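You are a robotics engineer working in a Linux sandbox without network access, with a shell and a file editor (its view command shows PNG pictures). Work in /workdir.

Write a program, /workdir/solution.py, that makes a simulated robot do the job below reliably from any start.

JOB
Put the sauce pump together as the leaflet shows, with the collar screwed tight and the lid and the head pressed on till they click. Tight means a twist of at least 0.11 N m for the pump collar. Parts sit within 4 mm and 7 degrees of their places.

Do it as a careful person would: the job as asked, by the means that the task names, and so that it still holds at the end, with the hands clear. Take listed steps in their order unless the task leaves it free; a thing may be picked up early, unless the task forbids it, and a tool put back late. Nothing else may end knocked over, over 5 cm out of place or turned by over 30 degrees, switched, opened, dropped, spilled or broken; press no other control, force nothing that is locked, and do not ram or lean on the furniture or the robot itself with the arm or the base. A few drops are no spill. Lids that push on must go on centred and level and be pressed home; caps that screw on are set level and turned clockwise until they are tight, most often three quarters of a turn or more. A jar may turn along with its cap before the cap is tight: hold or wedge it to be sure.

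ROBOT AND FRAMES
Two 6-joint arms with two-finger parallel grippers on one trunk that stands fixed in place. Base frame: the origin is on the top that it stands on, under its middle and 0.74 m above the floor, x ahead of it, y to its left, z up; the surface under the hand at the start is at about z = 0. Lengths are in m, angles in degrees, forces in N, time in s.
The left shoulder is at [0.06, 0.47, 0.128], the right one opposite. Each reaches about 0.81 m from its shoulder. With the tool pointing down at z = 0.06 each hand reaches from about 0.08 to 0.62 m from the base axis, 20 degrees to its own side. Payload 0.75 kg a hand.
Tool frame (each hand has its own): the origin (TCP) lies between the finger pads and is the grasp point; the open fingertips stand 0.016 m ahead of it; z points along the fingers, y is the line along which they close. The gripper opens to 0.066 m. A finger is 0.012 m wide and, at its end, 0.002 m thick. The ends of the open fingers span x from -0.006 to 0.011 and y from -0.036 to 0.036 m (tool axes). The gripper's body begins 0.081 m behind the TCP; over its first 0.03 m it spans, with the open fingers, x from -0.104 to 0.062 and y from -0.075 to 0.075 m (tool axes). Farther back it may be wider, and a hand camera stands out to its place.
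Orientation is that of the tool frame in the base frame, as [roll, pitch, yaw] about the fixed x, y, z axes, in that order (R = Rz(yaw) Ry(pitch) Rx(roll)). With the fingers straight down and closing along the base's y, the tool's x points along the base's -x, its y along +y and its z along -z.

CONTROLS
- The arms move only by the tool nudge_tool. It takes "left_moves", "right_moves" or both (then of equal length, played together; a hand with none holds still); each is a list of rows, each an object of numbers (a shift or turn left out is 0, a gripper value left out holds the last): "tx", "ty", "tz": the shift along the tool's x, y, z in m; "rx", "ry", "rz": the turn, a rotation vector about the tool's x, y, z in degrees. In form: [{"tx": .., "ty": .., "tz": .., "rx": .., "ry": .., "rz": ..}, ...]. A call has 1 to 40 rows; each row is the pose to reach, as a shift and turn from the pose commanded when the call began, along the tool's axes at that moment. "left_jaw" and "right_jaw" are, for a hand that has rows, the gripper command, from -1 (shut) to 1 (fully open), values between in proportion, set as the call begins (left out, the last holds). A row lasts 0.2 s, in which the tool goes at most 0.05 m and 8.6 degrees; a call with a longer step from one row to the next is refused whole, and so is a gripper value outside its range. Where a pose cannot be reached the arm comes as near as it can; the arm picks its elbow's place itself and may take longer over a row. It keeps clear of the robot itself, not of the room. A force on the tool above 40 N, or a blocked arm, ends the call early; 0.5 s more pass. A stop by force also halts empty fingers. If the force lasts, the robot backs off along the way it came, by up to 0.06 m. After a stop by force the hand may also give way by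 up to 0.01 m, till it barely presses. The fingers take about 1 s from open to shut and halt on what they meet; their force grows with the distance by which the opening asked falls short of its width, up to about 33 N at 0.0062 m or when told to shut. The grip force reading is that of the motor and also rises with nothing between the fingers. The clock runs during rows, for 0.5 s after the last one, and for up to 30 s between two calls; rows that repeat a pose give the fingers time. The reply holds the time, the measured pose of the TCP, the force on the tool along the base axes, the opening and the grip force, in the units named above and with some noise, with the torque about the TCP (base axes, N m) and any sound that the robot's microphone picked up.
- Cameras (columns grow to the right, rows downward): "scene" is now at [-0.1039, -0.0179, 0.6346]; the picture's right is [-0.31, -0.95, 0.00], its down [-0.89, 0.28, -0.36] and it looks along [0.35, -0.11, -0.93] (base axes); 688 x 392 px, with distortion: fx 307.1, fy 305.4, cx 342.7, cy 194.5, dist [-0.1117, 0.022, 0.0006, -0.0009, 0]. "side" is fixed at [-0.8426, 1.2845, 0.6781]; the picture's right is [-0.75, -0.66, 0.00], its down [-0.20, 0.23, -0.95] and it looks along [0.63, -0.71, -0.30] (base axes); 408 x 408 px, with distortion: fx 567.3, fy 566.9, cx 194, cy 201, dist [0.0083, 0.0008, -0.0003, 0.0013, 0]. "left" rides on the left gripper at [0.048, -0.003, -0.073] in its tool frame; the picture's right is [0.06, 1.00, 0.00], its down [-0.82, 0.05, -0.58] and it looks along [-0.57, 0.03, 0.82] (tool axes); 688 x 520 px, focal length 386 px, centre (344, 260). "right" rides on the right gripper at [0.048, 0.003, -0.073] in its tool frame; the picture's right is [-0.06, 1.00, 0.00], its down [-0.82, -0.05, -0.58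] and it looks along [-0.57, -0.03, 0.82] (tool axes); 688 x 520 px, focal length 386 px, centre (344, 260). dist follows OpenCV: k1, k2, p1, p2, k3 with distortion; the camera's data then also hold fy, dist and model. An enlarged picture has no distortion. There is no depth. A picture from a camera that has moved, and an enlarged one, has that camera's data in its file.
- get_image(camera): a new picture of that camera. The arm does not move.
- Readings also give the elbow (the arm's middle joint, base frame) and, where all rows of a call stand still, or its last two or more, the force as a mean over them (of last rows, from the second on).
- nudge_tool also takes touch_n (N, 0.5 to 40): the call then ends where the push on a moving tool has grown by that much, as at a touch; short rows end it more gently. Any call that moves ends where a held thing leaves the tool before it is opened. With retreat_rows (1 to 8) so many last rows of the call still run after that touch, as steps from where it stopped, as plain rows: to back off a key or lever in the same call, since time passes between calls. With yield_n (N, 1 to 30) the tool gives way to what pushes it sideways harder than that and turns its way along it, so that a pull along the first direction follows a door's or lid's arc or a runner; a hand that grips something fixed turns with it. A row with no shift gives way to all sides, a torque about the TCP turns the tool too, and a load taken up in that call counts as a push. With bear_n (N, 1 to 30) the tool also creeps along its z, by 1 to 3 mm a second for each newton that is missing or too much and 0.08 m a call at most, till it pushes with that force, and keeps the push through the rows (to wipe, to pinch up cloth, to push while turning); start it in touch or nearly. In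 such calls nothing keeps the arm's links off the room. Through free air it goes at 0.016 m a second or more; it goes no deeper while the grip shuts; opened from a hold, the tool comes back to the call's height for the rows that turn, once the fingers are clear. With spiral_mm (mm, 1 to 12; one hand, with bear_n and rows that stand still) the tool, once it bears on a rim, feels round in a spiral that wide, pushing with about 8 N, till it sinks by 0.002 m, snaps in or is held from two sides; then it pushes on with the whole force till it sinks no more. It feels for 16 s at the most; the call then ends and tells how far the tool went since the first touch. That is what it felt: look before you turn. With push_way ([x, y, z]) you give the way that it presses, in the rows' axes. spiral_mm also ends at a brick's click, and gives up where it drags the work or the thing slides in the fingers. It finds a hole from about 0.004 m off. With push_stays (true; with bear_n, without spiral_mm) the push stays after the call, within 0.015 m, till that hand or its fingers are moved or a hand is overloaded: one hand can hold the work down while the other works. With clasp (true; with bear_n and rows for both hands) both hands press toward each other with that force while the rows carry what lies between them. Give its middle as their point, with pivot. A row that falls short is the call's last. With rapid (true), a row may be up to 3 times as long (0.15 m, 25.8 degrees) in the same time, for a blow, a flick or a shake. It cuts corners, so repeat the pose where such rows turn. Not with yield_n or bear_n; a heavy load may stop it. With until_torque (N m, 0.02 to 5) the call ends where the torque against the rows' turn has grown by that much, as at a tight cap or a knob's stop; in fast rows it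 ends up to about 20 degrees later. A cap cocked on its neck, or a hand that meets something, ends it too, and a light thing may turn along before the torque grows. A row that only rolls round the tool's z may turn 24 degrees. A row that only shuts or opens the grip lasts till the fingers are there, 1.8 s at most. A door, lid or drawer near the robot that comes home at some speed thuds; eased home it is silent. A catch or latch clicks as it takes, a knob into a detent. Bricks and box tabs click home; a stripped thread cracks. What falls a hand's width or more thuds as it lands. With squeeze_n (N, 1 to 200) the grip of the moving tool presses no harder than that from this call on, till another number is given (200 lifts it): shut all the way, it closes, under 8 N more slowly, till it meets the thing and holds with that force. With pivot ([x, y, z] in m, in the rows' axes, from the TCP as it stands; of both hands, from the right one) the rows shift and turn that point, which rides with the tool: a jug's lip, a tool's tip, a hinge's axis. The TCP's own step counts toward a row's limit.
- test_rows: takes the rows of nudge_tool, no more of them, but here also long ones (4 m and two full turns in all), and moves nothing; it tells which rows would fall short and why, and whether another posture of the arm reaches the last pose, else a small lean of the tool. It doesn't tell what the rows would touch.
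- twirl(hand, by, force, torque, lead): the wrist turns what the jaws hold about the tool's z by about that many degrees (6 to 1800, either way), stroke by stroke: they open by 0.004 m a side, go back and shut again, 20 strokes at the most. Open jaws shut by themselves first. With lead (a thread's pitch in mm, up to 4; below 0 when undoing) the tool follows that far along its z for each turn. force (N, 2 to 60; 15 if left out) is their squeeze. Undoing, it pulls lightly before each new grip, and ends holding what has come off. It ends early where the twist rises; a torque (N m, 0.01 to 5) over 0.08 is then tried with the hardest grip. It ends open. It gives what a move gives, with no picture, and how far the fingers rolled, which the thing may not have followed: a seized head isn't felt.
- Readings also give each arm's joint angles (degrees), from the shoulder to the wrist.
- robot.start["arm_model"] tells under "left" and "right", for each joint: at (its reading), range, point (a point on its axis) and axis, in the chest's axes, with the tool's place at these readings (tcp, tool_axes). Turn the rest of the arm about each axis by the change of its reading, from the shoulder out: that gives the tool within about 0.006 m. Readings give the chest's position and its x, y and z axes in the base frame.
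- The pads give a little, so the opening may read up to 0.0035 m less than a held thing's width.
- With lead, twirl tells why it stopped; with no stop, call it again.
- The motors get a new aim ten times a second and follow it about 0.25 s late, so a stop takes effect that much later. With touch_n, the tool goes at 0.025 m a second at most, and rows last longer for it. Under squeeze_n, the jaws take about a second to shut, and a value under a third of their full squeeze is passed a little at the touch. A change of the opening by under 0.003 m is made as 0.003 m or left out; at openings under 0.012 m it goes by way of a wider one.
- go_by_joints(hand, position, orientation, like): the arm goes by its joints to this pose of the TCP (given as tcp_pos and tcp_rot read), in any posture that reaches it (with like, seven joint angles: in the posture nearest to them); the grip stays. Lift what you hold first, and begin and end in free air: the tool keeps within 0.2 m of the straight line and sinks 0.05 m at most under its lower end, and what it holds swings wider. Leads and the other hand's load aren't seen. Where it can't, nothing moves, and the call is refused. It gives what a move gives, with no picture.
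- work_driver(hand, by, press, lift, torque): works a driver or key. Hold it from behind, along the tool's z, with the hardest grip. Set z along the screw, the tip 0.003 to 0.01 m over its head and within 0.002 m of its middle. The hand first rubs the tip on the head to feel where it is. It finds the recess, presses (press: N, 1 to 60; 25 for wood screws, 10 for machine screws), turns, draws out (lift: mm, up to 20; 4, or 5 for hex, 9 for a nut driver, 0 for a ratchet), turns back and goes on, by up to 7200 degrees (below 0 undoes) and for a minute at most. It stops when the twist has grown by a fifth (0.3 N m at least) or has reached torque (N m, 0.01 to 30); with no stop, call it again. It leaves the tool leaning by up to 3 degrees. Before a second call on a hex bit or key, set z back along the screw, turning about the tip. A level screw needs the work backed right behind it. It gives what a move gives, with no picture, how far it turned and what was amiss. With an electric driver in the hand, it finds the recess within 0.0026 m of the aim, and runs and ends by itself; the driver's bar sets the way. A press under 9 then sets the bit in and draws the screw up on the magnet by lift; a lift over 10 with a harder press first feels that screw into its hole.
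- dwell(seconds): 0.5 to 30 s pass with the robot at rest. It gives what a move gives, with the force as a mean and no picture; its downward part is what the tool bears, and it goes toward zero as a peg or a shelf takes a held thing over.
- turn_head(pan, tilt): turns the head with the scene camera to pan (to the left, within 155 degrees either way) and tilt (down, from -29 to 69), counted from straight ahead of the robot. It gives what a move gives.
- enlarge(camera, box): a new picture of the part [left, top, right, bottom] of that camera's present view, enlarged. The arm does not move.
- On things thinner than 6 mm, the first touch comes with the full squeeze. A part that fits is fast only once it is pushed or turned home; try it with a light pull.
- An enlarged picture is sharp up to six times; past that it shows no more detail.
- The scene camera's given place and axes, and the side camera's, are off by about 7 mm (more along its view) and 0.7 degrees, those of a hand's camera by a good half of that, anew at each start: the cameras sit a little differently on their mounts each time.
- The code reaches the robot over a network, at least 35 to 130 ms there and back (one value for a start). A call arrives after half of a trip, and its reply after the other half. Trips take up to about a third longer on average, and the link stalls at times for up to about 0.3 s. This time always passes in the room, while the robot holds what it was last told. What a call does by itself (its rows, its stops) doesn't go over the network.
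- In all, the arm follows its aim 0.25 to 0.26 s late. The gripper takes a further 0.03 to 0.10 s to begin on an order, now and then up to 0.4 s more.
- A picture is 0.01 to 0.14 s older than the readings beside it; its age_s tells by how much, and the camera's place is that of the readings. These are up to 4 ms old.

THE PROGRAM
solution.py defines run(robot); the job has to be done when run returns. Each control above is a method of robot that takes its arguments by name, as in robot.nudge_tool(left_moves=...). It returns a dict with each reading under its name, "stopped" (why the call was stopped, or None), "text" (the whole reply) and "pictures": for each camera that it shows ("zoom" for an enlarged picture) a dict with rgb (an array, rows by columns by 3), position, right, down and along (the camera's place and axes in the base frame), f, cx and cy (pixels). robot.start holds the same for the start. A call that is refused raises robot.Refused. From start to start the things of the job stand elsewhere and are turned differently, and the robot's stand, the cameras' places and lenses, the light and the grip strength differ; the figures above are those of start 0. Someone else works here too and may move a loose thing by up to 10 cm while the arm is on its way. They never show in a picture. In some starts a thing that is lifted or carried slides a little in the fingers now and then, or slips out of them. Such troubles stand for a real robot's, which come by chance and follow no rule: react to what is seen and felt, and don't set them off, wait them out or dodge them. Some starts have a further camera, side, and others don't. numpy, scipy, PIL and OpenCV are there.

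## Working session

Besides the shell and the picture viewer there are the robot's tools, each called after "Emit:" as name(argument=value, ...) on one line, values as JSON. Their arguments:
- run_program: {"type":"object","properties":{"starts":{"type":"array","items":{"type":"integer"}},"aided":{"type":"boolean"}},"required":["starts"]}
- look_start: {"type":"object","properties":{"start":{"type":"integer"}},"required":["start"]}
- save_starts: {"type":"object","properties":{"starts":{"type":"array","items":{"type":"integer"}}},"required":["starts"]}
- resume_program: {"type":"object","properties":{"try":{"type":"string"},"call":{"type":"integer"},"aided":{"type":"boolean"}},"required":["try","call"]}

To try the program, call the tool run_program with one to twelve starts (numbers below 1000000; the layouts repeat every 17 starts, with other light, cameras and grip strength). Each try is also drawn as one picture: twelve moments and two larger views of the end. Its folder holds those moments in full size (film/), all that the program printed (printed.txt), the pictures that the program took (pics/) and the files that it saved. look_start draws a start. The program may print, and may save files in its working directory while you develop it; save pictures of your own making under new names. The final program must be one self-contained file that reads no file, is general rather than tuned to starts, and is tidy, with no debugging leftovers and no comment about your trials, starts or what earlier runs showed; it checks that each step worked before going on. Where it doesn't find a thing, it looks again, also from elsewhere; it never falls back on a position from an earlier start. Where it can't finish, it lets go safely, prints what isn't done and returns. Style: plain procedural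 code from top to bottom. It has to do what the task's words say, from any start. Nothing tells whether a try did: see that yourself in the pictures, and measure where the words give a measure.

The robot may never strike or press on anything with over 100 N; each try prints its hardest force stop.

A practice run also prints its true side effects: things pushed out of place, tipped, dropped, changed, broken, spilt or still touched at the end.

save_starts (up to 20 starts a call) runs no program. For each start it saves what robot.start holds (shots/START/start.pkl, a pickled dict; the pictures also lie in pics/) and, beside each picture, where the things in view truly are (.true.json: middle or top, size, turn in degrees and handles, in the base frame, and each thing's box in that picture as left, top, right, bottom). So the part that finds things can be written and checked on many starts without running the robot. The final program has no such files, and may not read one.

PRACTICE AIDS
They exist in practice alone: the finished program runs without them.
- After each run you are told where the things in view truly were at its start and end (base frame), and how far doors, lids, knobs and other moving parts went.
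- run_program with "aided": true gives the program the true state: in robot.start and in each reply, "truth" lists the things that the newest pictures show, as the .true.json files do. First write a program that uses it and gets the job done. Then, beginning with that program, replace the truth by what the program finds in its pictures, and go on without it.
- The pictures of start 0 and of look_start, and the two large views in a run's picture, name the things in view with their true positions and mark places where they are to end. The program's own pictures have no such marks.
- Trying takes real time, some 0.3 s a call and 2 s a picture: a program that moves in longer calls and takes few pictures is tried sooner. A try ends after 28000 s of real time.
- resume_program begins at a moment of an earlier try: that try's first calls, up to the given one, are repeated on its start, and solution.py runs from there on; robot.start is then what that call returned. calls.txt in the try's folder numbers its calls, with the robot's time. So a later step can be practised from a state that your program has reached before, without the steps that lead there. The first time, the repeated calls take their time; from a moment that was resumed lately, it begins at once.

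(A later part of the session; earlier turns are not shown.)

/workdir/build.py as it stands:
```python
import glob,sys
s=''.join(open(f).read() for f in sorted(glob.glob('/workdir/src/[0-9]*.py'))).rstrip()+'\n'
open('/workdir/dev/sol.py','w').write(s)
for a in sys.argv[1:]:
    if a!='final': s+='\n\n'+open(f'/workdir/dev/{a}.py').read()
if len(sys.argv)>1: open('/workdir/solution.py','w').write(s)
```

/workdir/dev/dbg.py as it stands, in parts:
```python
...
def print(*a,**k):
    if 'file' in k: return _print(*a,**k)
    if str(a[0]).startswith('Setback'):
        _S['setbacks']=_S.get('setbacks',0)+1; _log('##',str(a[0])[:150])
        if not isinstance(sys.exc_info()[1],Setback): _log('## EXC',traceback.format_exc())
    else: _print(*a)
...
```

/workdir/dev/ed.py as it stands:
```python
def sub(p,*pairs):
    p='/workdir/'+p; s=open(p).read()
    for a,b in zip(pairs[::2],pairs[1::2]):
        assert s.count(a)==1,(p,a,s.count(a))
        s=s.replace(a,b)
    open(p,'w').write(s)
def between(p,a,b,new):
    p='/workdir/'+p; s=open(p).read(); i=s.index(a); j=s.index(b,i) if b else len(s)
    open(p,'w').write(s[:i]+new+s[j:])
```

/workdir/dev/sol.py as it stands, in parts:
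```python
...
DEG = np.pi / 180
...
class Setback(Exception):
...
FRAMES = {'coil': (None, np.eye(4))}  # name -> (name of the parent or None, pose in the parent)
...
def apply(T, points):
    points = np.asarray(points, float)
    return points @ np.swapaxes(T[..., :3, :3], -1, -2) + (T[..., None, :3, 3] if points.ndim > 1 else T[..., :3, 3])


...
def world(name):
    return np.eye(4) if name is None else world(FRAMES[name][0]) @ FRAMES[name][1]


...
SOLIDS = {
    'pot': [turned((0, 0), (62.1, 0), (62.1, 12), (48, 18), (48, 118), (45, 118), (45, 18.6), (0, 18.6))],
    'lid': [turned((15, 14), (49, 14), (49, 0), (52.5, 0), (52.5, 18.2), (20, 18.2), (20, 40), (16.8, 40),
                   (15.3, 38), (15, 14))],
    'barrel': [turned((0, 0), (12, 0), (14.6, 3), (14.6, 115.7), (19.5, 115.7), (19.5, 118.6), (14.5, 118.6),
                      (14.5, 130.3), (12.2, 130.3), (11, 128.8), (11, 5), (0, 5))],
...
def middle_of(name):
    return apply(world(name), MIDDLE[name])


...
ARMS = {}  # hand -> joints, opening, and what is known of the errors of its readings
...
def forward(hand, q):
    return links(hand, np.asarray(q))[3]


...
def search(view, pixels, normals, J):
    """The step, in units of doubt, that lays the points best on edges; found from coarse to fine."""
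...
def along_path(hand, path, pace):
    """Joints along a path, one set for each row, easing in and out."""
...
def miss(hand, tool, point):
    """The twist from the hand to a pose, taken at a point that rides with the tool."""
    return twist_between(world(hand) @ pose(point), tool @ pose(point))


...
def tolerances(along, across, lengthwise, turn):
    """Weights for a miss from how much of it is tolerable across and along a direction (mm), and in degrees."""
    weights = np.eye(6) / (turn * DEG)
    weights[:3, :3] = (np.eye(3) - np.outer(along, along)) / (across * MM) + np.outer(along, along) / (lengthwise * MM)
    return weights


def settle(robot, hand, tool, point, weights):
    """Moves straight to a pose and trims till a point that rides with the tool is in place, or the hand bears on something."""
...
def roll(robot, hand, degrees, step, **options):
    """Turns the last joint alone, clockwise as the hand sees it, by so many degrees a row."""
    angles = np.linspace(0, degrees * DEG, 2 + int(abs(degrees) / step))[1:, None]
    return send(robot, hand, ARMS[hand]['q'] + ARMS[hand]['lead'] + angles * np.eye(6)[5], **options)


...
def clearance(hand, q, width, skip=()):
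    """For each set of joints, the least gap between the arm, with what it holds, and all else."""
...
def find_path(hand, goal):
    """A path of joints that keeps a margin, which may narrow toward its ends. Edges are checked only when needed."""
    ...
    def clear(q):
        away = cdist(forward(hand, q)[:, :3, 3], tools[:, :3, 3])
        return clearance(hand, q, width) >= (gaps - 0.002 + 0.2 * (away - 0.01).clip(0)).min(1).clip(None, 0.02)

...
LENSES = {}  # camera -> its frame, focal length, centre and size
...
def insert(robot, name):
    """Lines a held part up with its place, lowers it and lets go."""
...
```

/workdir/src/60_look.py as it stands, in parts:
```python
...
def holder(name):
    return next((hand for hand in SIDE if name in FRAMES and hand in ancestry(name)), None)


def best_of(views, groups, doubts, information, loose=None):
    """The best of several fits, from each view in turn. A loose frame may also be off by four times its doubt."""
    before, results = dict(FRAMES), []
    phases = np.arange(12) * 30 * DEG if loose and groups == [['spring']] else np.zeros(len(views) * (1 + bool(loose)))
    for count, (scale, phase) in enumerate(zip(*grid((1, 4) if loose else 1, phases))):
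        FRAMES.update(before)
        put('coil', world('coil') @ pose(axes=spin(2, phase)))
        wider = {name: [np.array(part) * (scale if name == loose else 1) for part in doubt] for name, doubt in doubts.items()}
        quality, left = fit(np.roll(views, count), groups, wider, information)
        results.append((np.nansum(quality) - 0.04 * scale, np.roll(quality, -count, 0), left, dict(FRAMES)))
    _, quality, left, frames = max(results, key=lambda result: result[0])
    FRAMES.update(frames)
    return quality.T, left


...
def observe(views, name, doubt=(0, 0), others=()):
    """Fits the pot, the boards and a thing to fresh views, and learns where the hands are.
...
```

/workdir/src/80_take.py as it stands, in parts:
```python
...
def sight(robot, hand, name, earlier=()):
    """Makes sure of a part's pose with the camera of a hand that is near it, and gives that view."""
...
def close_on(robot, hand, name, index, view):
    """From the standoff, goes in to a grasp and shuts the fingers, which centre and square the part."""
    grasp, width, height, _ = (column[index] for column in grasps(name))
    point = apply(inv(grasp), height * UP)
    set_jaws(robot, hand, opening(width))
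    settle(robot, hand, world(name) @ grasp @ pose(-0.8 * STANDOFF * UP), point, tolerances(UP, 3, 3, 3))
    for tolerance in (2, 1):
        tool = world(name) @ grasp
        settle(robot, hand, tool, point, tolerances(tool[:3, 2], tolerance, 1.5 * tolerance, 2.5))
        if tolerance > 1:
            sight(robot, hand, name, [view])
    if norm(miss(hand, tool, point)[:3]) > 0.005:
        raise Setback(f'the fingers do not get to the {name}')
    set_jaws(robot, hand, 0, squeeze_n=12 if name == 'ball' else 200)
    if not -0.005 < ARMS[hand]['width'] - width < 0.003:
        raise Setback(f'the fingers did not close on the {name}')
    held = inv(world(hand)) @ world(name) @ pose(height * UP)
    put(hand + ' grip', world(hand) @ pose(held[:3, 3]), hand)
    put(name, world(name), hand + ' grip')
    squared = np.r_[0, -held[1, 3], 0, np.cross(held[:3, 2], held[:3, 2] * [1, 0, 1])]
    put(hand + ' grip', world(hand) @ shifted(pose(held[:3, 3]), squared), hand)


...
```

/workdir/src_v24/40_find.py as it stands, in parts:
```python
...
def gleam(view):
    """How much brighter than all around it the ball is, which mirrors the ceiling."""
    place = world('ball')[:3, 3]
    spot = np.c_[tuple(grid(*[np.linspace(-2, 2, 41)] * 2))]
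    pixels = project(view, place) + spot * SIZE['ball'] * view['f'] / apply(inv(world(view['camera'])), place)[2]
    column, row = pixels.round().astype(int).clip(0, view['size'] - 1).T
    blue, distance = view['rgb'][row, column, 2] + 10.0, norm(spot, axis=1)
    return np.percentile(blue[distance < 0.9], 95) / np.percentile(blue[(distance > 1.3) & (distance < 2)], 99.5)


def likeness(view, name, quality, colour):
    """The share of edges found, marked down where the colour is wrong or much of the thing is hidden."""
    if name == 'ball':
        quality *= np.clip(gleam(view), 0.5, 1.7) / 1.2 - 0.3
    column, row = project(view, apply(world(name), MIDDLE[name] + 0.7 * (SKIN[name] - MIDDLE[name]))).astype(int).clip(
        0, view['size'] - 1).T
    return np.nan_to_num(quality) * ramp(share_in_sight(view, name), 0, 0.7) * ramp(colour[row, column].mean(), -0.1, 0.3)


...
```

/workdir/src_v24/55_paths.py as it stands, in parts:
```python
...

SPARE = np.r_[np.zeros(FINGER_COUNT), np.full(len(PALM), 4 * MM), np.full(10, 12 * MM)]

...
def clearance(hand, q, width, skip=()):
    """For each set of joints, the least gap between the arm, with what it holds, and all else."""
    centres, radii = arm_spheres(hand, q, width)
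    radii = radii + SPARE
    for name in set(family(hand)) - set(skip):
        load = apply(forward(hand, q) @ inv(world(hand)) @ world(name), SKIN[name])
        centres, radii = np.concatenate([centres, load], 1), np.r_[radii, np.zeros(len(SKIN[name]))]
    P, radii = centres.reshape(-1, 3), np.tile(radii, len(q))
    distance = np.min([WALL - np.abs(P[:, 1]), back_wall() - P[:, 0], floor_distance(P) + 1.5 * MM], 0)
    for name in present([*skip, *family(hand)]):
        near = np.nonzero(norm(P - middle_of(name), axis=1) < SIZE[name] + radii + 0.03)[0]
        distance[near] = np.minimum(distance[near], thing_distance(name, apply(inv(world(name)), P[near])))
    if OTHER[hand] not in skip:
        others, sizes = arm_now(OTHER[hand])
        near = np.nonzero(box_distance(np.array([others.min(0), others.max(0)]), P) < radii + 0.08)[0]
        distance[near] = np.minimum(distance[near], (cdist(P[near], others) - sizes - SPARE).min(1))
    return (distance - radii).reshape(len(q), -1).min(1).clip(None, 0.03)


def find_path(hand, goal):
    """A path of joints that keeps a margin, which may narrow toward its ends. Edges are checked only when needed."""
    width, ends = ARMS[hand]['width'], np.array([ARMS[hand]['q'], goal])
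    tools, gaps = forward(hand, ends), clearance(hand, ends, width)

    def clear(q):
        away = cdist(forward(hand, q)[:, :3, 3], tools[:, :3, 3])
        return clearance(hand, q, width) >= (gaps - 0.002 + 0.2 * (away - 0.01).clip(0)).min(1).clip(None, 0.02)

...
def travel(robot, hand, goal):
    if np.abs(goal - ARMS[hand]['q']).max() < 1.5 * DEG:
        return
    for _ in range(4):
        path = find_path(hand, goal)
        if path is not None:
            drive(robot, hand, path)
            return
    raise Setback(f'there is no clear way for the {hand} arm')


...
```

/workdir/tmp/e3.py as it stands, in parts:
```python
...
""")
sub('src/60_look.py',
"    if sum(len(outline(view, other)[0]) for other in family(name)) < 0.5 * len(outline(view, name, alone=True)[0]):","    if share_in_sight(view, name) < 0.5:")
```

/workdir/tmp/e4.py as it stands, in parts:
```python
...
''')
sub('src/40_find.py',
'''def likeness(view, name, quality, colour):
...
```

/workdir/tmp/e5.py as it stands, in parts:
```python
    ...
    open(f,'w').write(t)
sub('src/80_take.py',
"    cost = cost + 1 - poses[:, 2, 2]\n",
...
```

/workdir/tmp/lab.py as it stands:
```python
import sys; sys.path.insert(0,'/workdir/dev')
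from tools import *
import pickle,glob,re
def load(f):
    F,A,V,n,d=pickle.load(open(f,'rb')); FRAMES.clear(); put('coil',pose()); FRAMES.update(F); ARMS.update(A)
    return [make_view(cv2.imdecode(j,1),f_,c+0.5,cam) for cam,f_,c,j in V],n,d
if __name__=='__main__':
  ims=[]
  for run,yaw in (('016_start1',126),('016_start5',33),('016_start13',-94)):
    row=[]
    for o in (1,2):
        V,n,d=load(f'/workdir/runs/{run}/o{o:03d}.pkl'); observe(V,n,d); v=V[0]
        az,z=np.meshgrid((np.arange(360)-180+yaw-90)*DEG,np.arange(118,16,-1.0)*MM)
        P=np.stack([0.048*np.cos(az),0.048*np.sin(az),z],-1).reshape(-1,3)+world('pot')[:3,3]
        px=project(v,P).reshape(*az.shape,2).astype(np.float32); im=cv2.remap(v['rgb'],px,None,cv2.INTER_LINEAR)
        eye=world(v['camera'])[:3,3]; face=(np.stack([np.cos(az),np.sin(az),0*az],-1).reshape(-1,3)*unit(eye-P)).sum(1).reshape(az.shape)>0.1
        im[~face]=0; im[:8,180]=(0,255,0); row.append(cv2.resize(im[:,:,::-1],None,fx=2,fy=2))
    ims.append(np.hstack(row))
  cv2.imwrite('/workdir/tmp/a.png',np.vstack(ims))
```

View /workdir/tmp/c1.jpg

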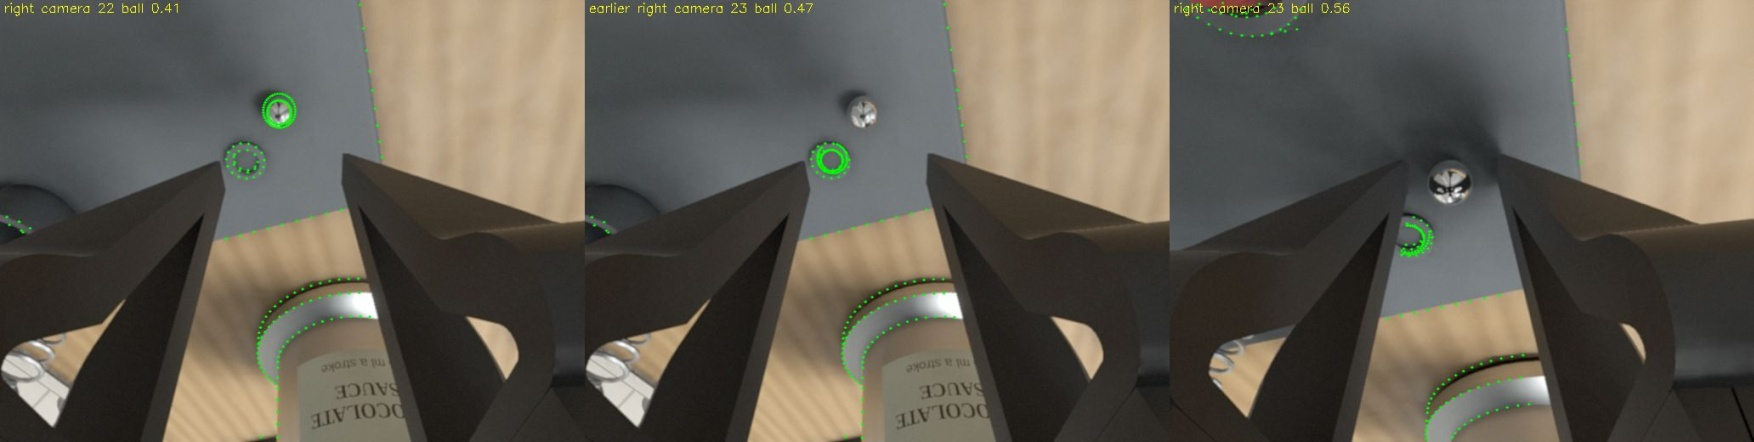

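View /workdir/tmp/cat.jpg

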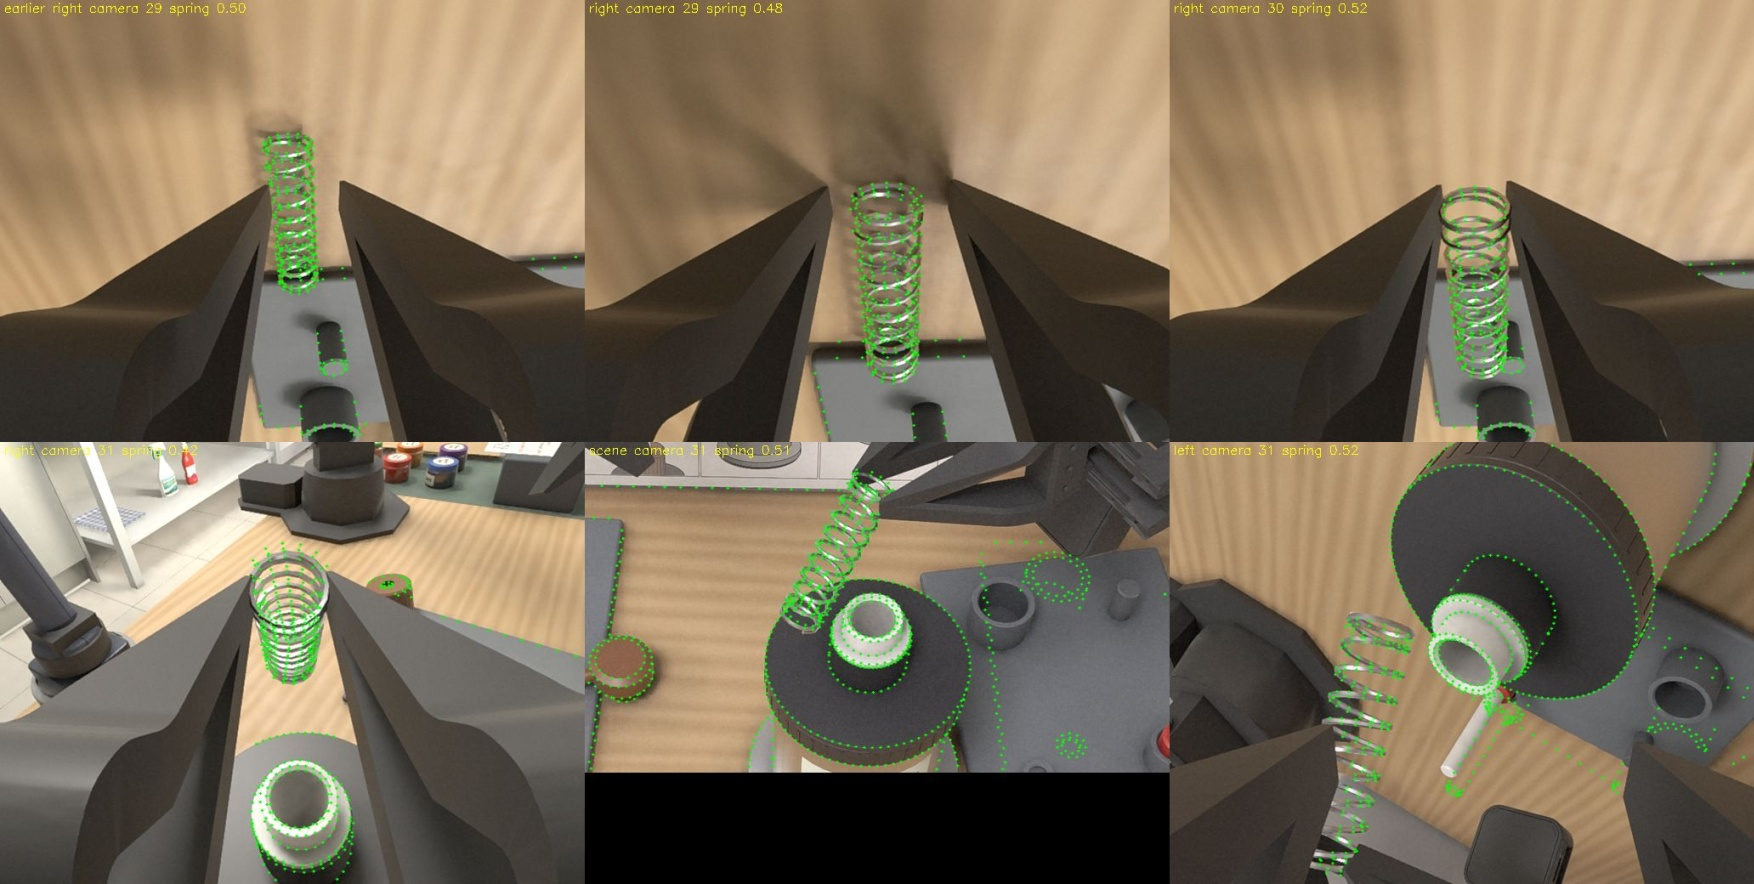

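```bash
cd /workdir && cat > tmp/rp.py <<'E'
import sys; sys.path.insert(0,'tmp')
from lab import *
import sol
F,A,L,C=pickle.load(open('runs/026_start118/s0201.pkl','rb')); FRAMES.clear(); FRAMES.update(F); ARMS.update(A); LENSES.update(L)
np.set_printoptions(precision=0,suppress=True,linewidth=200)
goal=np.array([36,16,100,89,85,64])*DEG; h='right'
print('q',ARMS[h]['q']/DEG,'tcp',world(h)[:3,3]*1000,'gaps',clearance(h,np.array([ARMS[h]['q'],goal]),ARMS[h]['width'])*1000)
print('spring ends',apply(world('spring'),[[0,0,0],[0,0,.075]])*1000, 'cups',[apply(world('works board'),at)*1000 for at,_ in SOLIDS['works board']])
for k in range(6):
    p=find_path(h,goal); q=along_path(h,[ARMS[h]['q'],*p],0.033)
    print(len(q),(p/DEG).round().tolist()); print('  ',clearance(h,q,ARMS[h]['width'])*1000)
    e=apply(forward(h,q)@inv(world(h))@world('spring'),np.array([[0,0,0],[0,0,.075]])); print('   low z',e[:,:,2].min(1)[:16]*1000)
E
python3 tmp/rp.py; ls runs/026_start118/film runs/026_start118/pics | head -30; grep -c . runs/026_start118/calls.txt
```

```text
q [ 15.  11. 107.  -1.  63. -76.] tcp [ 416. -379.   68.] gaps [30. 26.]
spring ends [[ 417. -387.   63.]
 [ 415. -312.   58.]] cups [array([ 398., -187.,    8.]), array([ 397., -267.,    7.]), array([ 288., -187.,    9.]), array([ 287., -267.,    8.])]
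37 [[31.0, 15.0, 100.0, 87.0, 90.0, 65.0], [36.0, 16.0, 100.0, 89.0, 85.0, 64.0]]
   [30. 30. 30. 30. 27. 27. 28. 28. 30. 30. 30. 30. 30. 30. 30. 30. 30. 30. 30. 30. 30. 30. 30. 30. 30. 30. 30. 30. 30. 30. 30. 30. 30. 30. 30. 28. 26.]
   low z [58. 58. 60. 62. 64. 65. 66. 68. 70. 73. 77. 80. 84. 88. 90. 92.]
36 [[33.0, 15.0, 99.0, 88.0, 88.0, 65.0], [36.0, 16.0, 100.0, 89.0, 85.0, 64.0]]
   [30. 30. 30. 29. 27. 28. 28. 29. 30. 30. 30. 30. 30. 30. 30. 30. 30. 30. 30. 30. 30. 30. 30. 30. 30. 30. 30. 28. 25. 30. 27. 22. 24. 30. 30. 26.]
   low z [58. 58. 60. 63. 64. 65. 67. 69. 71. 74. 78. 82. 86. 90. 92. 95.]
36 [[34.0, 14.0, 98.0, 88.0, 87.0, 67.0], [36.0, 16.0, 100.0, 89.0, 85.0, 64.0]]
   [30. 30. 30. 29. 28. 30. 30. 30. 30. 30. 30. 30. 30. 30. 30. 30. 30. 30. 30. 30. 30. 30. 30. 30. 30. 30. 30. 29. 30. 30. 24. 24. 30. 30. 30. 26.]
   low z [ 58.  59.  60.  64.  65.  66.  68.  71.  73.  77.  81.  85.  90.  94.  97. 100.]
36 [[34.0, 15.0, 99.0, 88.0, 87.0, 66.0], [36.0, 16.0, 100.0, 89.0, 85.0, 64.0]]
   [30. 30. 30. 29. 27. 28. 28. 30. 30. 30. 30. 30. 30. 30. 30. 30. 30. 30. 30. 30. 30. 30. 30. 30. 30. 30. 30. 26. 25. 30. 25. 20. 24. 30. 30. 26.]
   low z [58. 58. 60. 63. 64. 66. 67. 69. 72. 75. 79. 83. 87. 91. 94. 97.]
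36 [[32.0, 15.0, 99.0, 87.0, 88.0, 65.0], [36.0, 16.0, 100.0, 89.0, 85.0, 64.0]]
   [30. 30. 30. 29. 27. 28. 28. 30. 30. 30. 30. 30. 30. 30. 30. 30. 30. 30. 30. 30. 30. 30. 30. 30. 30. 30. 30. 30. 28. 30. 30. 25. 26. 30. 30. 26.]
   low z [58. 58. 60. 63. 64. 65. 67. 69. 72. 75. 78. 82. 87. 90. 93. 95.]
36 [[31.0, 15.0, 100.0, 87.0, 89.0, 65.0], [36.0, 16.0, 100.0, 89.0, 85.0, 64.0]]
   [30. 30. 30. 29. 27. 28. 28. 29. 30. 30. 30. 30. 30. 30. 30. 30. 30. 30. 30. 30. 30. 30. 30. 30. 30. 30. 30. 30. 28. 30. 30. 27. 27. 30. 29. 26.]
   low z [58. 58. 60. 63. 64. 65. 67. 69. 71. 74. 78. 82. 86. 89. 91. 94.]
runs/026_start118/film:
00_0s.png
01_24s.png
02_65s.png
03_87s.png
04_137s.png
05_178s.png
06_256s.png
07_329s.png
08_459s.png
09_571s.png
10_753s.png
11_807s.png

runs/026_start118/pics:
000_left.json
000_left.png
000_right.json
000_right.png
000_scene.json
000_scene.png
000_side.json
000_side.png
002_scene.json
002_scene.png
003_left.json
003_left.png
004_right.json
004_right.png
008_zoom.json
510
```

```bash
cd /workdir && python3 - <<'E'
import glob,re
from collections import defaultdict
R=defaultdict(list)
for f in sorted(glob.glob('runs/02[1-6]_start*/log.txt')):
    L=open(f).read().split('\n'); seen=set()
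    for i,l in enumerate(L):
        m=re.search(r'line_up (\w+)',l)
        if m:
            for k in L[i+1:i+4]:
                o=re.search(r'obs \d+ (\w+) \[.*?\| \1 \[([^\]]*)\] ([\d.]+)',k)
                if o and o[1] not in seen: seen.add(o[1]); R[o[1]].append((float(o[3]),f[5:-8])); break
for n,v in R.items(): print(n,len(v),[(a,b) for a,b in sorted(v)[::-1] if a>4.5][:14])
E
```

```text
lid 48 []
barrel 48 []
ball 48 []
spring 48 [(30.3, '026_start118'), (20.0, '021_start11'), (9.7, '024_start56'), (7.4, '026_start123'), (6.4, '021_start15'), (5.8, '022_start26'), (5.2, '022_start22')]
plunger 48 []
collar 48 [(5.9, '026_start114')]
head 48 [(4.8, '026_start118')]
```

```bash
cd /workdir && python3 - <<'E'
import glob,re,numpy as np
from collections import defaultdict
R=defaultdict(list); Q=defaultdict(list)
for f in sorted(glob.glob('runs/02[1-6]_start*/log.txt')):
    L=open(f).read().split('\n')
    for i,l in enumerate(L):
        m=re.search(r'close_on \w+ (\w+)',l)
        if m:
            for j in range(i+1,min(i+12,len(L)-3)):
                if ' obs ' in L[j]:
                    Q[m[1]].append(int(re.search(r'obs \d+ \w+ \[([^\]]*)\]',L[j])[1].split()[-1]))
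                    for k in L[j+1:j+5]:
                        o=re.search(r'settle \w+ \[([^\]]*)\] ([\d.]+)',k)
                        if o: R[m[1]].append((round(float(np.linalg.norm([float(x) for x in o[1].split()])),1),float(o[2]),f[5:-8].replace('_start','_'))); break
                    break
for n,v in R.items(): print(n,len(v),sorted(v)[::-1][:4],sorted(Q[n])[:6])
E
grep -B12 -A14 "##" runs/026_start123/log.txt | cut -c1-180
```

```text
lid 54 [(3.0, 0.3, '024_55'), (3.0, 0.3, '022_26'), (2.8, 0.7, '025_111'), (2.7, 1.3, '023_39')] [57, 60, 61, 61, 61, 62]
barrel 57 [(4.3, 0.6, '022_26'), (3.8, 0.7, '022_27'), (3.7, 0.9, '022_22'), (3.0, 0.5, '026_152')] [52, 59, 62, 62, 62, 62]
ball 52 [(26.2, 0.7, '026_114'), (7.1, 0.8, '021_0'), (3.3, 0.7, '026_119'), (2.7, 0.3, '025_111')] [27, 28, 29, 40, 46, 46]
spring 54 [(4.3, 8.8, '021_11'), (4.1, 0.8, '026_139'), (4.0, 1.4, '021_6'), (3.7, 0.7, '021_2')] [37, 39, 40, 41, 41, 42]
plunger 56 [(4.5, 0.5, '023_35'), (3.9, 1.6, '025_106'), (3.5, 0.3, '021_16'), (3.4, 0.6, '025_105')] [31, 39, 48, 56, 57, 58]
collar 52 [(2.9, 0.2, '026_152'), (2.7, 0.6, '025_109'), (2.7, 0.6, '025_105'), (2.7, 0.5, '026_119')] [66, 68, 68, 68, 68, 69]
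head 72 [(3.7, 0.6, '025_109'), (3.1, 1.0, '021_15'), (3.0, 0.3, '025_112'), (2.6, 0.3, '025_107')] [53, 54, 59, 61, 62, 65]
 244/ 432 c183   is_seated ball
 247/ 434 c184    drive left n1 push 0 want [ 17.6 250.   32. ] short [-1.2  0.9  0.5] F [-0.4, -0.5, -5.3] w 46.8 q [-25. -22. 100.   0. 100.   0.]
 252/ 437 c185    drive right n1 push 0 want [ 21.8 -13.  -14.8] short [ 0.8 -0.1 -2.9] F [-3.1, -3.9, -0.4] w 20.8 q [ 57.  26.  59.  17.  92. 100.]
 252/ 439 c186    obs 27 pot [77] pot [77] | pot [ 0.3 -0.2  0. ] 0.0 | right [ 2.3 -1.6 -0.5] 1.9 err [0.  6.7 0. ]
 252/ 441 c187    -> is_seated True cpu 0.7
 252/ 441 c187   SEAT ball True [ 0. -0.  0.] [-0.  0.  0.]
 252/ 441 c187  install spring
 252/ 441 c187   survey
 257/ 443 c188    drive right n1 push 0 want [  -1.  -340.5   83.7] short [ 2.9  0.2 -2.9] F [4.5, 4.4, 4.7] w 20.8 q [ 25. -22. 100.   0. 100.   0.]
 257/ 455 c197   fetch spring
 264/ 467 c198    drive right n1 push 0 want [  80.7  221.2 -231.4] short [3.  2.9 6.5] F [-6.2, -6.9, 1.0] w 20.8 q [ 47.  21.  93.   0.  65. -18.]
 264/ 479 c199    obs 28 spring [8] pot [71] | right [ 0.6  0.5 -3.1] 0.6 | pot [0.1 0.1 0. ] 0.0 err [  7.1 -84.3   0.8]
 264/ 479 c199  ## Setback: the spring is not where it was
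 264/ 479 c199  recover
 269/ 482 c200  install spring
 269/ 482 c200   survey
 272/ 484 c201    drive right n1 push 0 want [ -75.7 -219.9  237.8] short [-0.5  0.4 -5.5] F [6.1, 2.8, 4.4] w 20.8 q [ 25. -22. 100.   0. 100.   0.]
 272/ 500 c210    find spring False 0.04 true [0.358, -0.02, 0.01] 90
 272/ 500 c210      saved 29
 272/ 500 c210   hunt spring
 280/ 504 c211    drive right n1 push 0 want [ 133.1  189.9 -118.9] short [-0.7  2.6  8.3] F [-8.8, -6.2, -1.9] w 20.8 q [ 32.  19.  76.  18.  85. -89.]
 280/ 508 c212    obs 30 pot [68] pot [68] | pot [-0.2  1.9  0. ] 0.0 | right [ 1.  -0.3  0. ] 0.6 err [-0.7  8.8  0. ]
 280/ 511 c212    find spring True 0.42 [356.4 -22.   14.8] lean 94 true [0.358, -0.02, 0.01] 90
 280/ 511 c212      saved 31
 280/ 511 c212   make_room spring
 280/ 511 c212   fetch spring
 293/ 525 c214    drive right n2 push 0 want [ -68.7   91.4 -108.8] short [ 1.  -1.7 -1.4] F [0.9, 0.2, 2.6] w 20.8 q [ 44.  18. 104.  32.  42. 141.]
```

```bash
cd /workdir && python3 - <<'E'
import sys; sys.path.insert(0,'dev')
from ed import *
sub('src/40_find.py','''    """How much brighter than all around it the ball is, which mirrors the ceiling."""''','''    """Credit, up to about 1, for how much brighter than all around it the ball is, which mirrors the ceiling."""''',
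'''    return np.percentile(blue[distance < 0.9], 95) / np.percentile(blue[(distance > 1.3) & (distance < 2)], 99.5)
''','''    ratio = np.percentile(blue[distance < 0.9], 95) / np.percentile(blue[(distance > 1.3) & (distance < 2)], 99.5)
    return np.clip(ratio, 0.5, 1.7) / 1.2 - 0.3
''','''        quality *= np.clip(gleam(view), 0.5, 1.7) / 1.2 - 0.3
''','''        quality *= gleam(view)
''')
sub('src/60_look.py','''        results.append((np.nansum(quality) - 0.04 * scale, np.roll(quality, -count, 0), left, dict(FRAMES)))
''','''        credit = np.mean([gleam(view) for view in views]) if loose == 'ball' else 1
        results.append((credit * np.nansum(quality) - 0.04 * scale, np.roll(quality, -count, 0), left, dict(FRAMES)))
''')
sub('src/80_take.py','''    for tolerance in (2, 1):
        tool = world(name) @ grasp
        settle(robot, hand, tool, point, tolerances(tool[:3, 2], tolerance, 1.5 * tolerance, 2.5))
        if tolerance > 1:
            sight(robot, hand, name, [view])
''','''    tool = world(name) @ grasp
    settle(robot, hand, tool, point, tolerances(tool[:3, 2], 2, 3, 2.5))
    sight(robot, hand, name, [view])
    tool = world(name) @ grasp
    if norm(miss(hand, tool, point)[:3]) < 0.009:
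        settle(robot, hand, tool, point, tolerances(tool[:3, 2], 1, 1.5, 2.5))
''')
sub('src/55_paths.py','''SPARE = np.r_''','''AMPLE = 0.05  # wider gaps all count alike
SPARE = np.r_''','''SIZE[name] + radii + 0.03)[0]''','''SIZE[name] + radii + AMPLE)[0]''','''P) < radii + 0.08)[0]''','''P) < radii + 2 * AMPLE)[0]''','''.min(1).clip(None, 0.03)''','''.min(1).clip(None, AMPLE)''',
'''def find_path(hand, goal):''','''def find_path(hand, goal, margin):''','''0.2 * (away - 0.01).clip(0)).min(1).clip(None, 0.02)''','''10 * margin * (away - 0.01).clip(0)).min(1).clip(None, margin)''',
'''    for _ in range(4):
        path = find_path(hand, goal)
''','''    for margin in (0.045, 0.032, 0.02, 0.02, 0.02, 0.02):
        path = find_path(hand, goal, margin)
''')
E
python3 build.py; cat > tmp/bl.py <<'E'
import sys; sys.path.insert(0,'tmp')
from lab import *
for run in sorted(glob.glob('runs/02[1-6]_start*')):
    out=[]
    for m in re.finditer(r'obs (\d+) ball \[([^\]]*)\]',open(run+'/log.txt').read()):
        V,n,d=load(f'{run}/o{int(m[1]):03d}.pkl')
        if holder('ball'): continue
        t=pickle.load(open(f'{run}/t{int(m[1]):03d}.pkl','rb'))
        if 'ball' not in t: continue
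        q=observe(V,n,*d)['ball']; e=norm(world('ball')[:3,3]-t['ball']['centre']-(middle_of('pot')-t['pot']['centre']))*1000
        if e>5 or q[-1]<0.4: out.append('o%s q%s g%s e%.0f'%(m[1],(q*100).round(),np.round([gleam(v) for v in V],1),e))
    if out: print(run[5:],*out,flush=True)
E
cat > tmp/rp2.py <<'E'
import sys,time; sys.path.insert(0,'tmp')
from lab import *
np.set_printoptions(precision=0,suppress=True,linewidth=200)
from collections import Counter
C=Counter(); T=[]
for run in sorted(glob.glob('runs/026_start11[4-8]')):
    L=open(run+'/log.txt').read().split('\n')
    for i,l in enumerate(L):
        m=re.search(r' c(\d+) +(insert|fetch) (\w+)',l)
        if not m: continue
        k=next((re.search(r'drive (\w+) .* q \[(.*)\]',x) for x in L[i+1:i+5] if 'drive' in x),None)
        if not k: continue
        F,A,Le,_=pickle.load(open(f'{run}/s{int(m[1]):04d}.pkl','rb')); FRAMES.clear(); FRAMES.update(F); ARMS.update(A)
        goal=np.array([float(x) for x in k[2].split()])*DEG; h=k[1]; t=time.process_time()
        for mg in (0.045,0.032,0.02):
            p=find_path(h,goal,mg)
            if p is not None: break
        C[m[2],mg,p is not None and len(p)]+=1; T.append(time.process_time()-t)
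        if 'start118' in run and m[3]=='spring' and m[2]=='insert':
            q=along_path(h,[ARMS[h]['q'],*p],0.033); print(mg,clearance(h,q,ARMS[h]['width'])*1000)
print(sorted(C.items()),np.percentile(T,[50,90,100])*10)
E
timeout 550 python3 tmp/rp2.py > tmp/rp2.txt 2>&1 & timeout 550 python3 tmp/bl.py; wait; cat tmp/rp2.txt
```

```text
021_start0 o42 q[49.] g[1.1] e7 o43 q[61.] g[1.1] e9 o44 q[ 0. 63.] g[1.1 1.1] e6
021_start11 o22 q[53.] g[1.1] e5 o23 q[64. 49.] g[1.1 1.1] e5
022_start18 o30 q[33.] g[0.5] e14 o31 q[30.] g[0.5] e6 o33 q[34.] g[0.4] e4 o34 q[31. 33.] g[0.5 0.5] e6
022_start22 o36 q[64. 40.] g[1.1 1.1] e1
023_start35 o23 q[34.] g[0.5] e1 o24 q[56. 29.] g[0.5 0.2] e0 o28 q[18.] g[0.4] e476
023_start43 o22 q[30.] g[0.4] e74 o23 q[32.] g[0.1] e75 o24 q[23. 28.] g[0.1 0.5] e77
024_start52 o38 q[44.] g[1.1] e6 o39 q[48. 53.] g[1.1 1.1] e6
024_start56 o29 q[52.] g[1.1] e5 o30 q[ 0. 47.] g[1.1 1.1] e7
025_start102 o33 q[62.] g[1.1] e6 o34 q[52. 59.] g[1.1 1.1] e5
025_start105 o23 q[59.] g[1.1] e5 o24 q[ 0. 55.] g[1.1 1.1] e6
026_start114 o22 q[39.] g[1.1] e3 o23 q[ 0. 43.] g[1.1 1.1] e5
026_start119 o31 q[67.] g[1.1] e7
0.045 [42. 43. 44. 48. 50. 50. 50. 50. 50. 50. 50. 50. 50. 50. 50. 50. 50. 50. 50. 50. 50. 50. 50. 50. 50. 50. 50. 50. 50. 50. 50. 50. 50. 50. 50. 50. 40. 32. 28. 26.]
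[(('fetch', 0.045, 1), 18), (('fetch', 0.045, 2), 14), (('fetch', 0.045, 3), 3), (('insert', 0.032, 3), 1), (('insert', 0.045, 2), 32), (('insert', 0.045, 3), 2)] [  3.  15. 104.]
```

```bash
cd /workdir && python3 - <<'E'
import sys; sys.path.insert(0,'dev')
from ed import *
E
python3 build.py dbg; cp -r src src_v27
```

```text
(no output)
```

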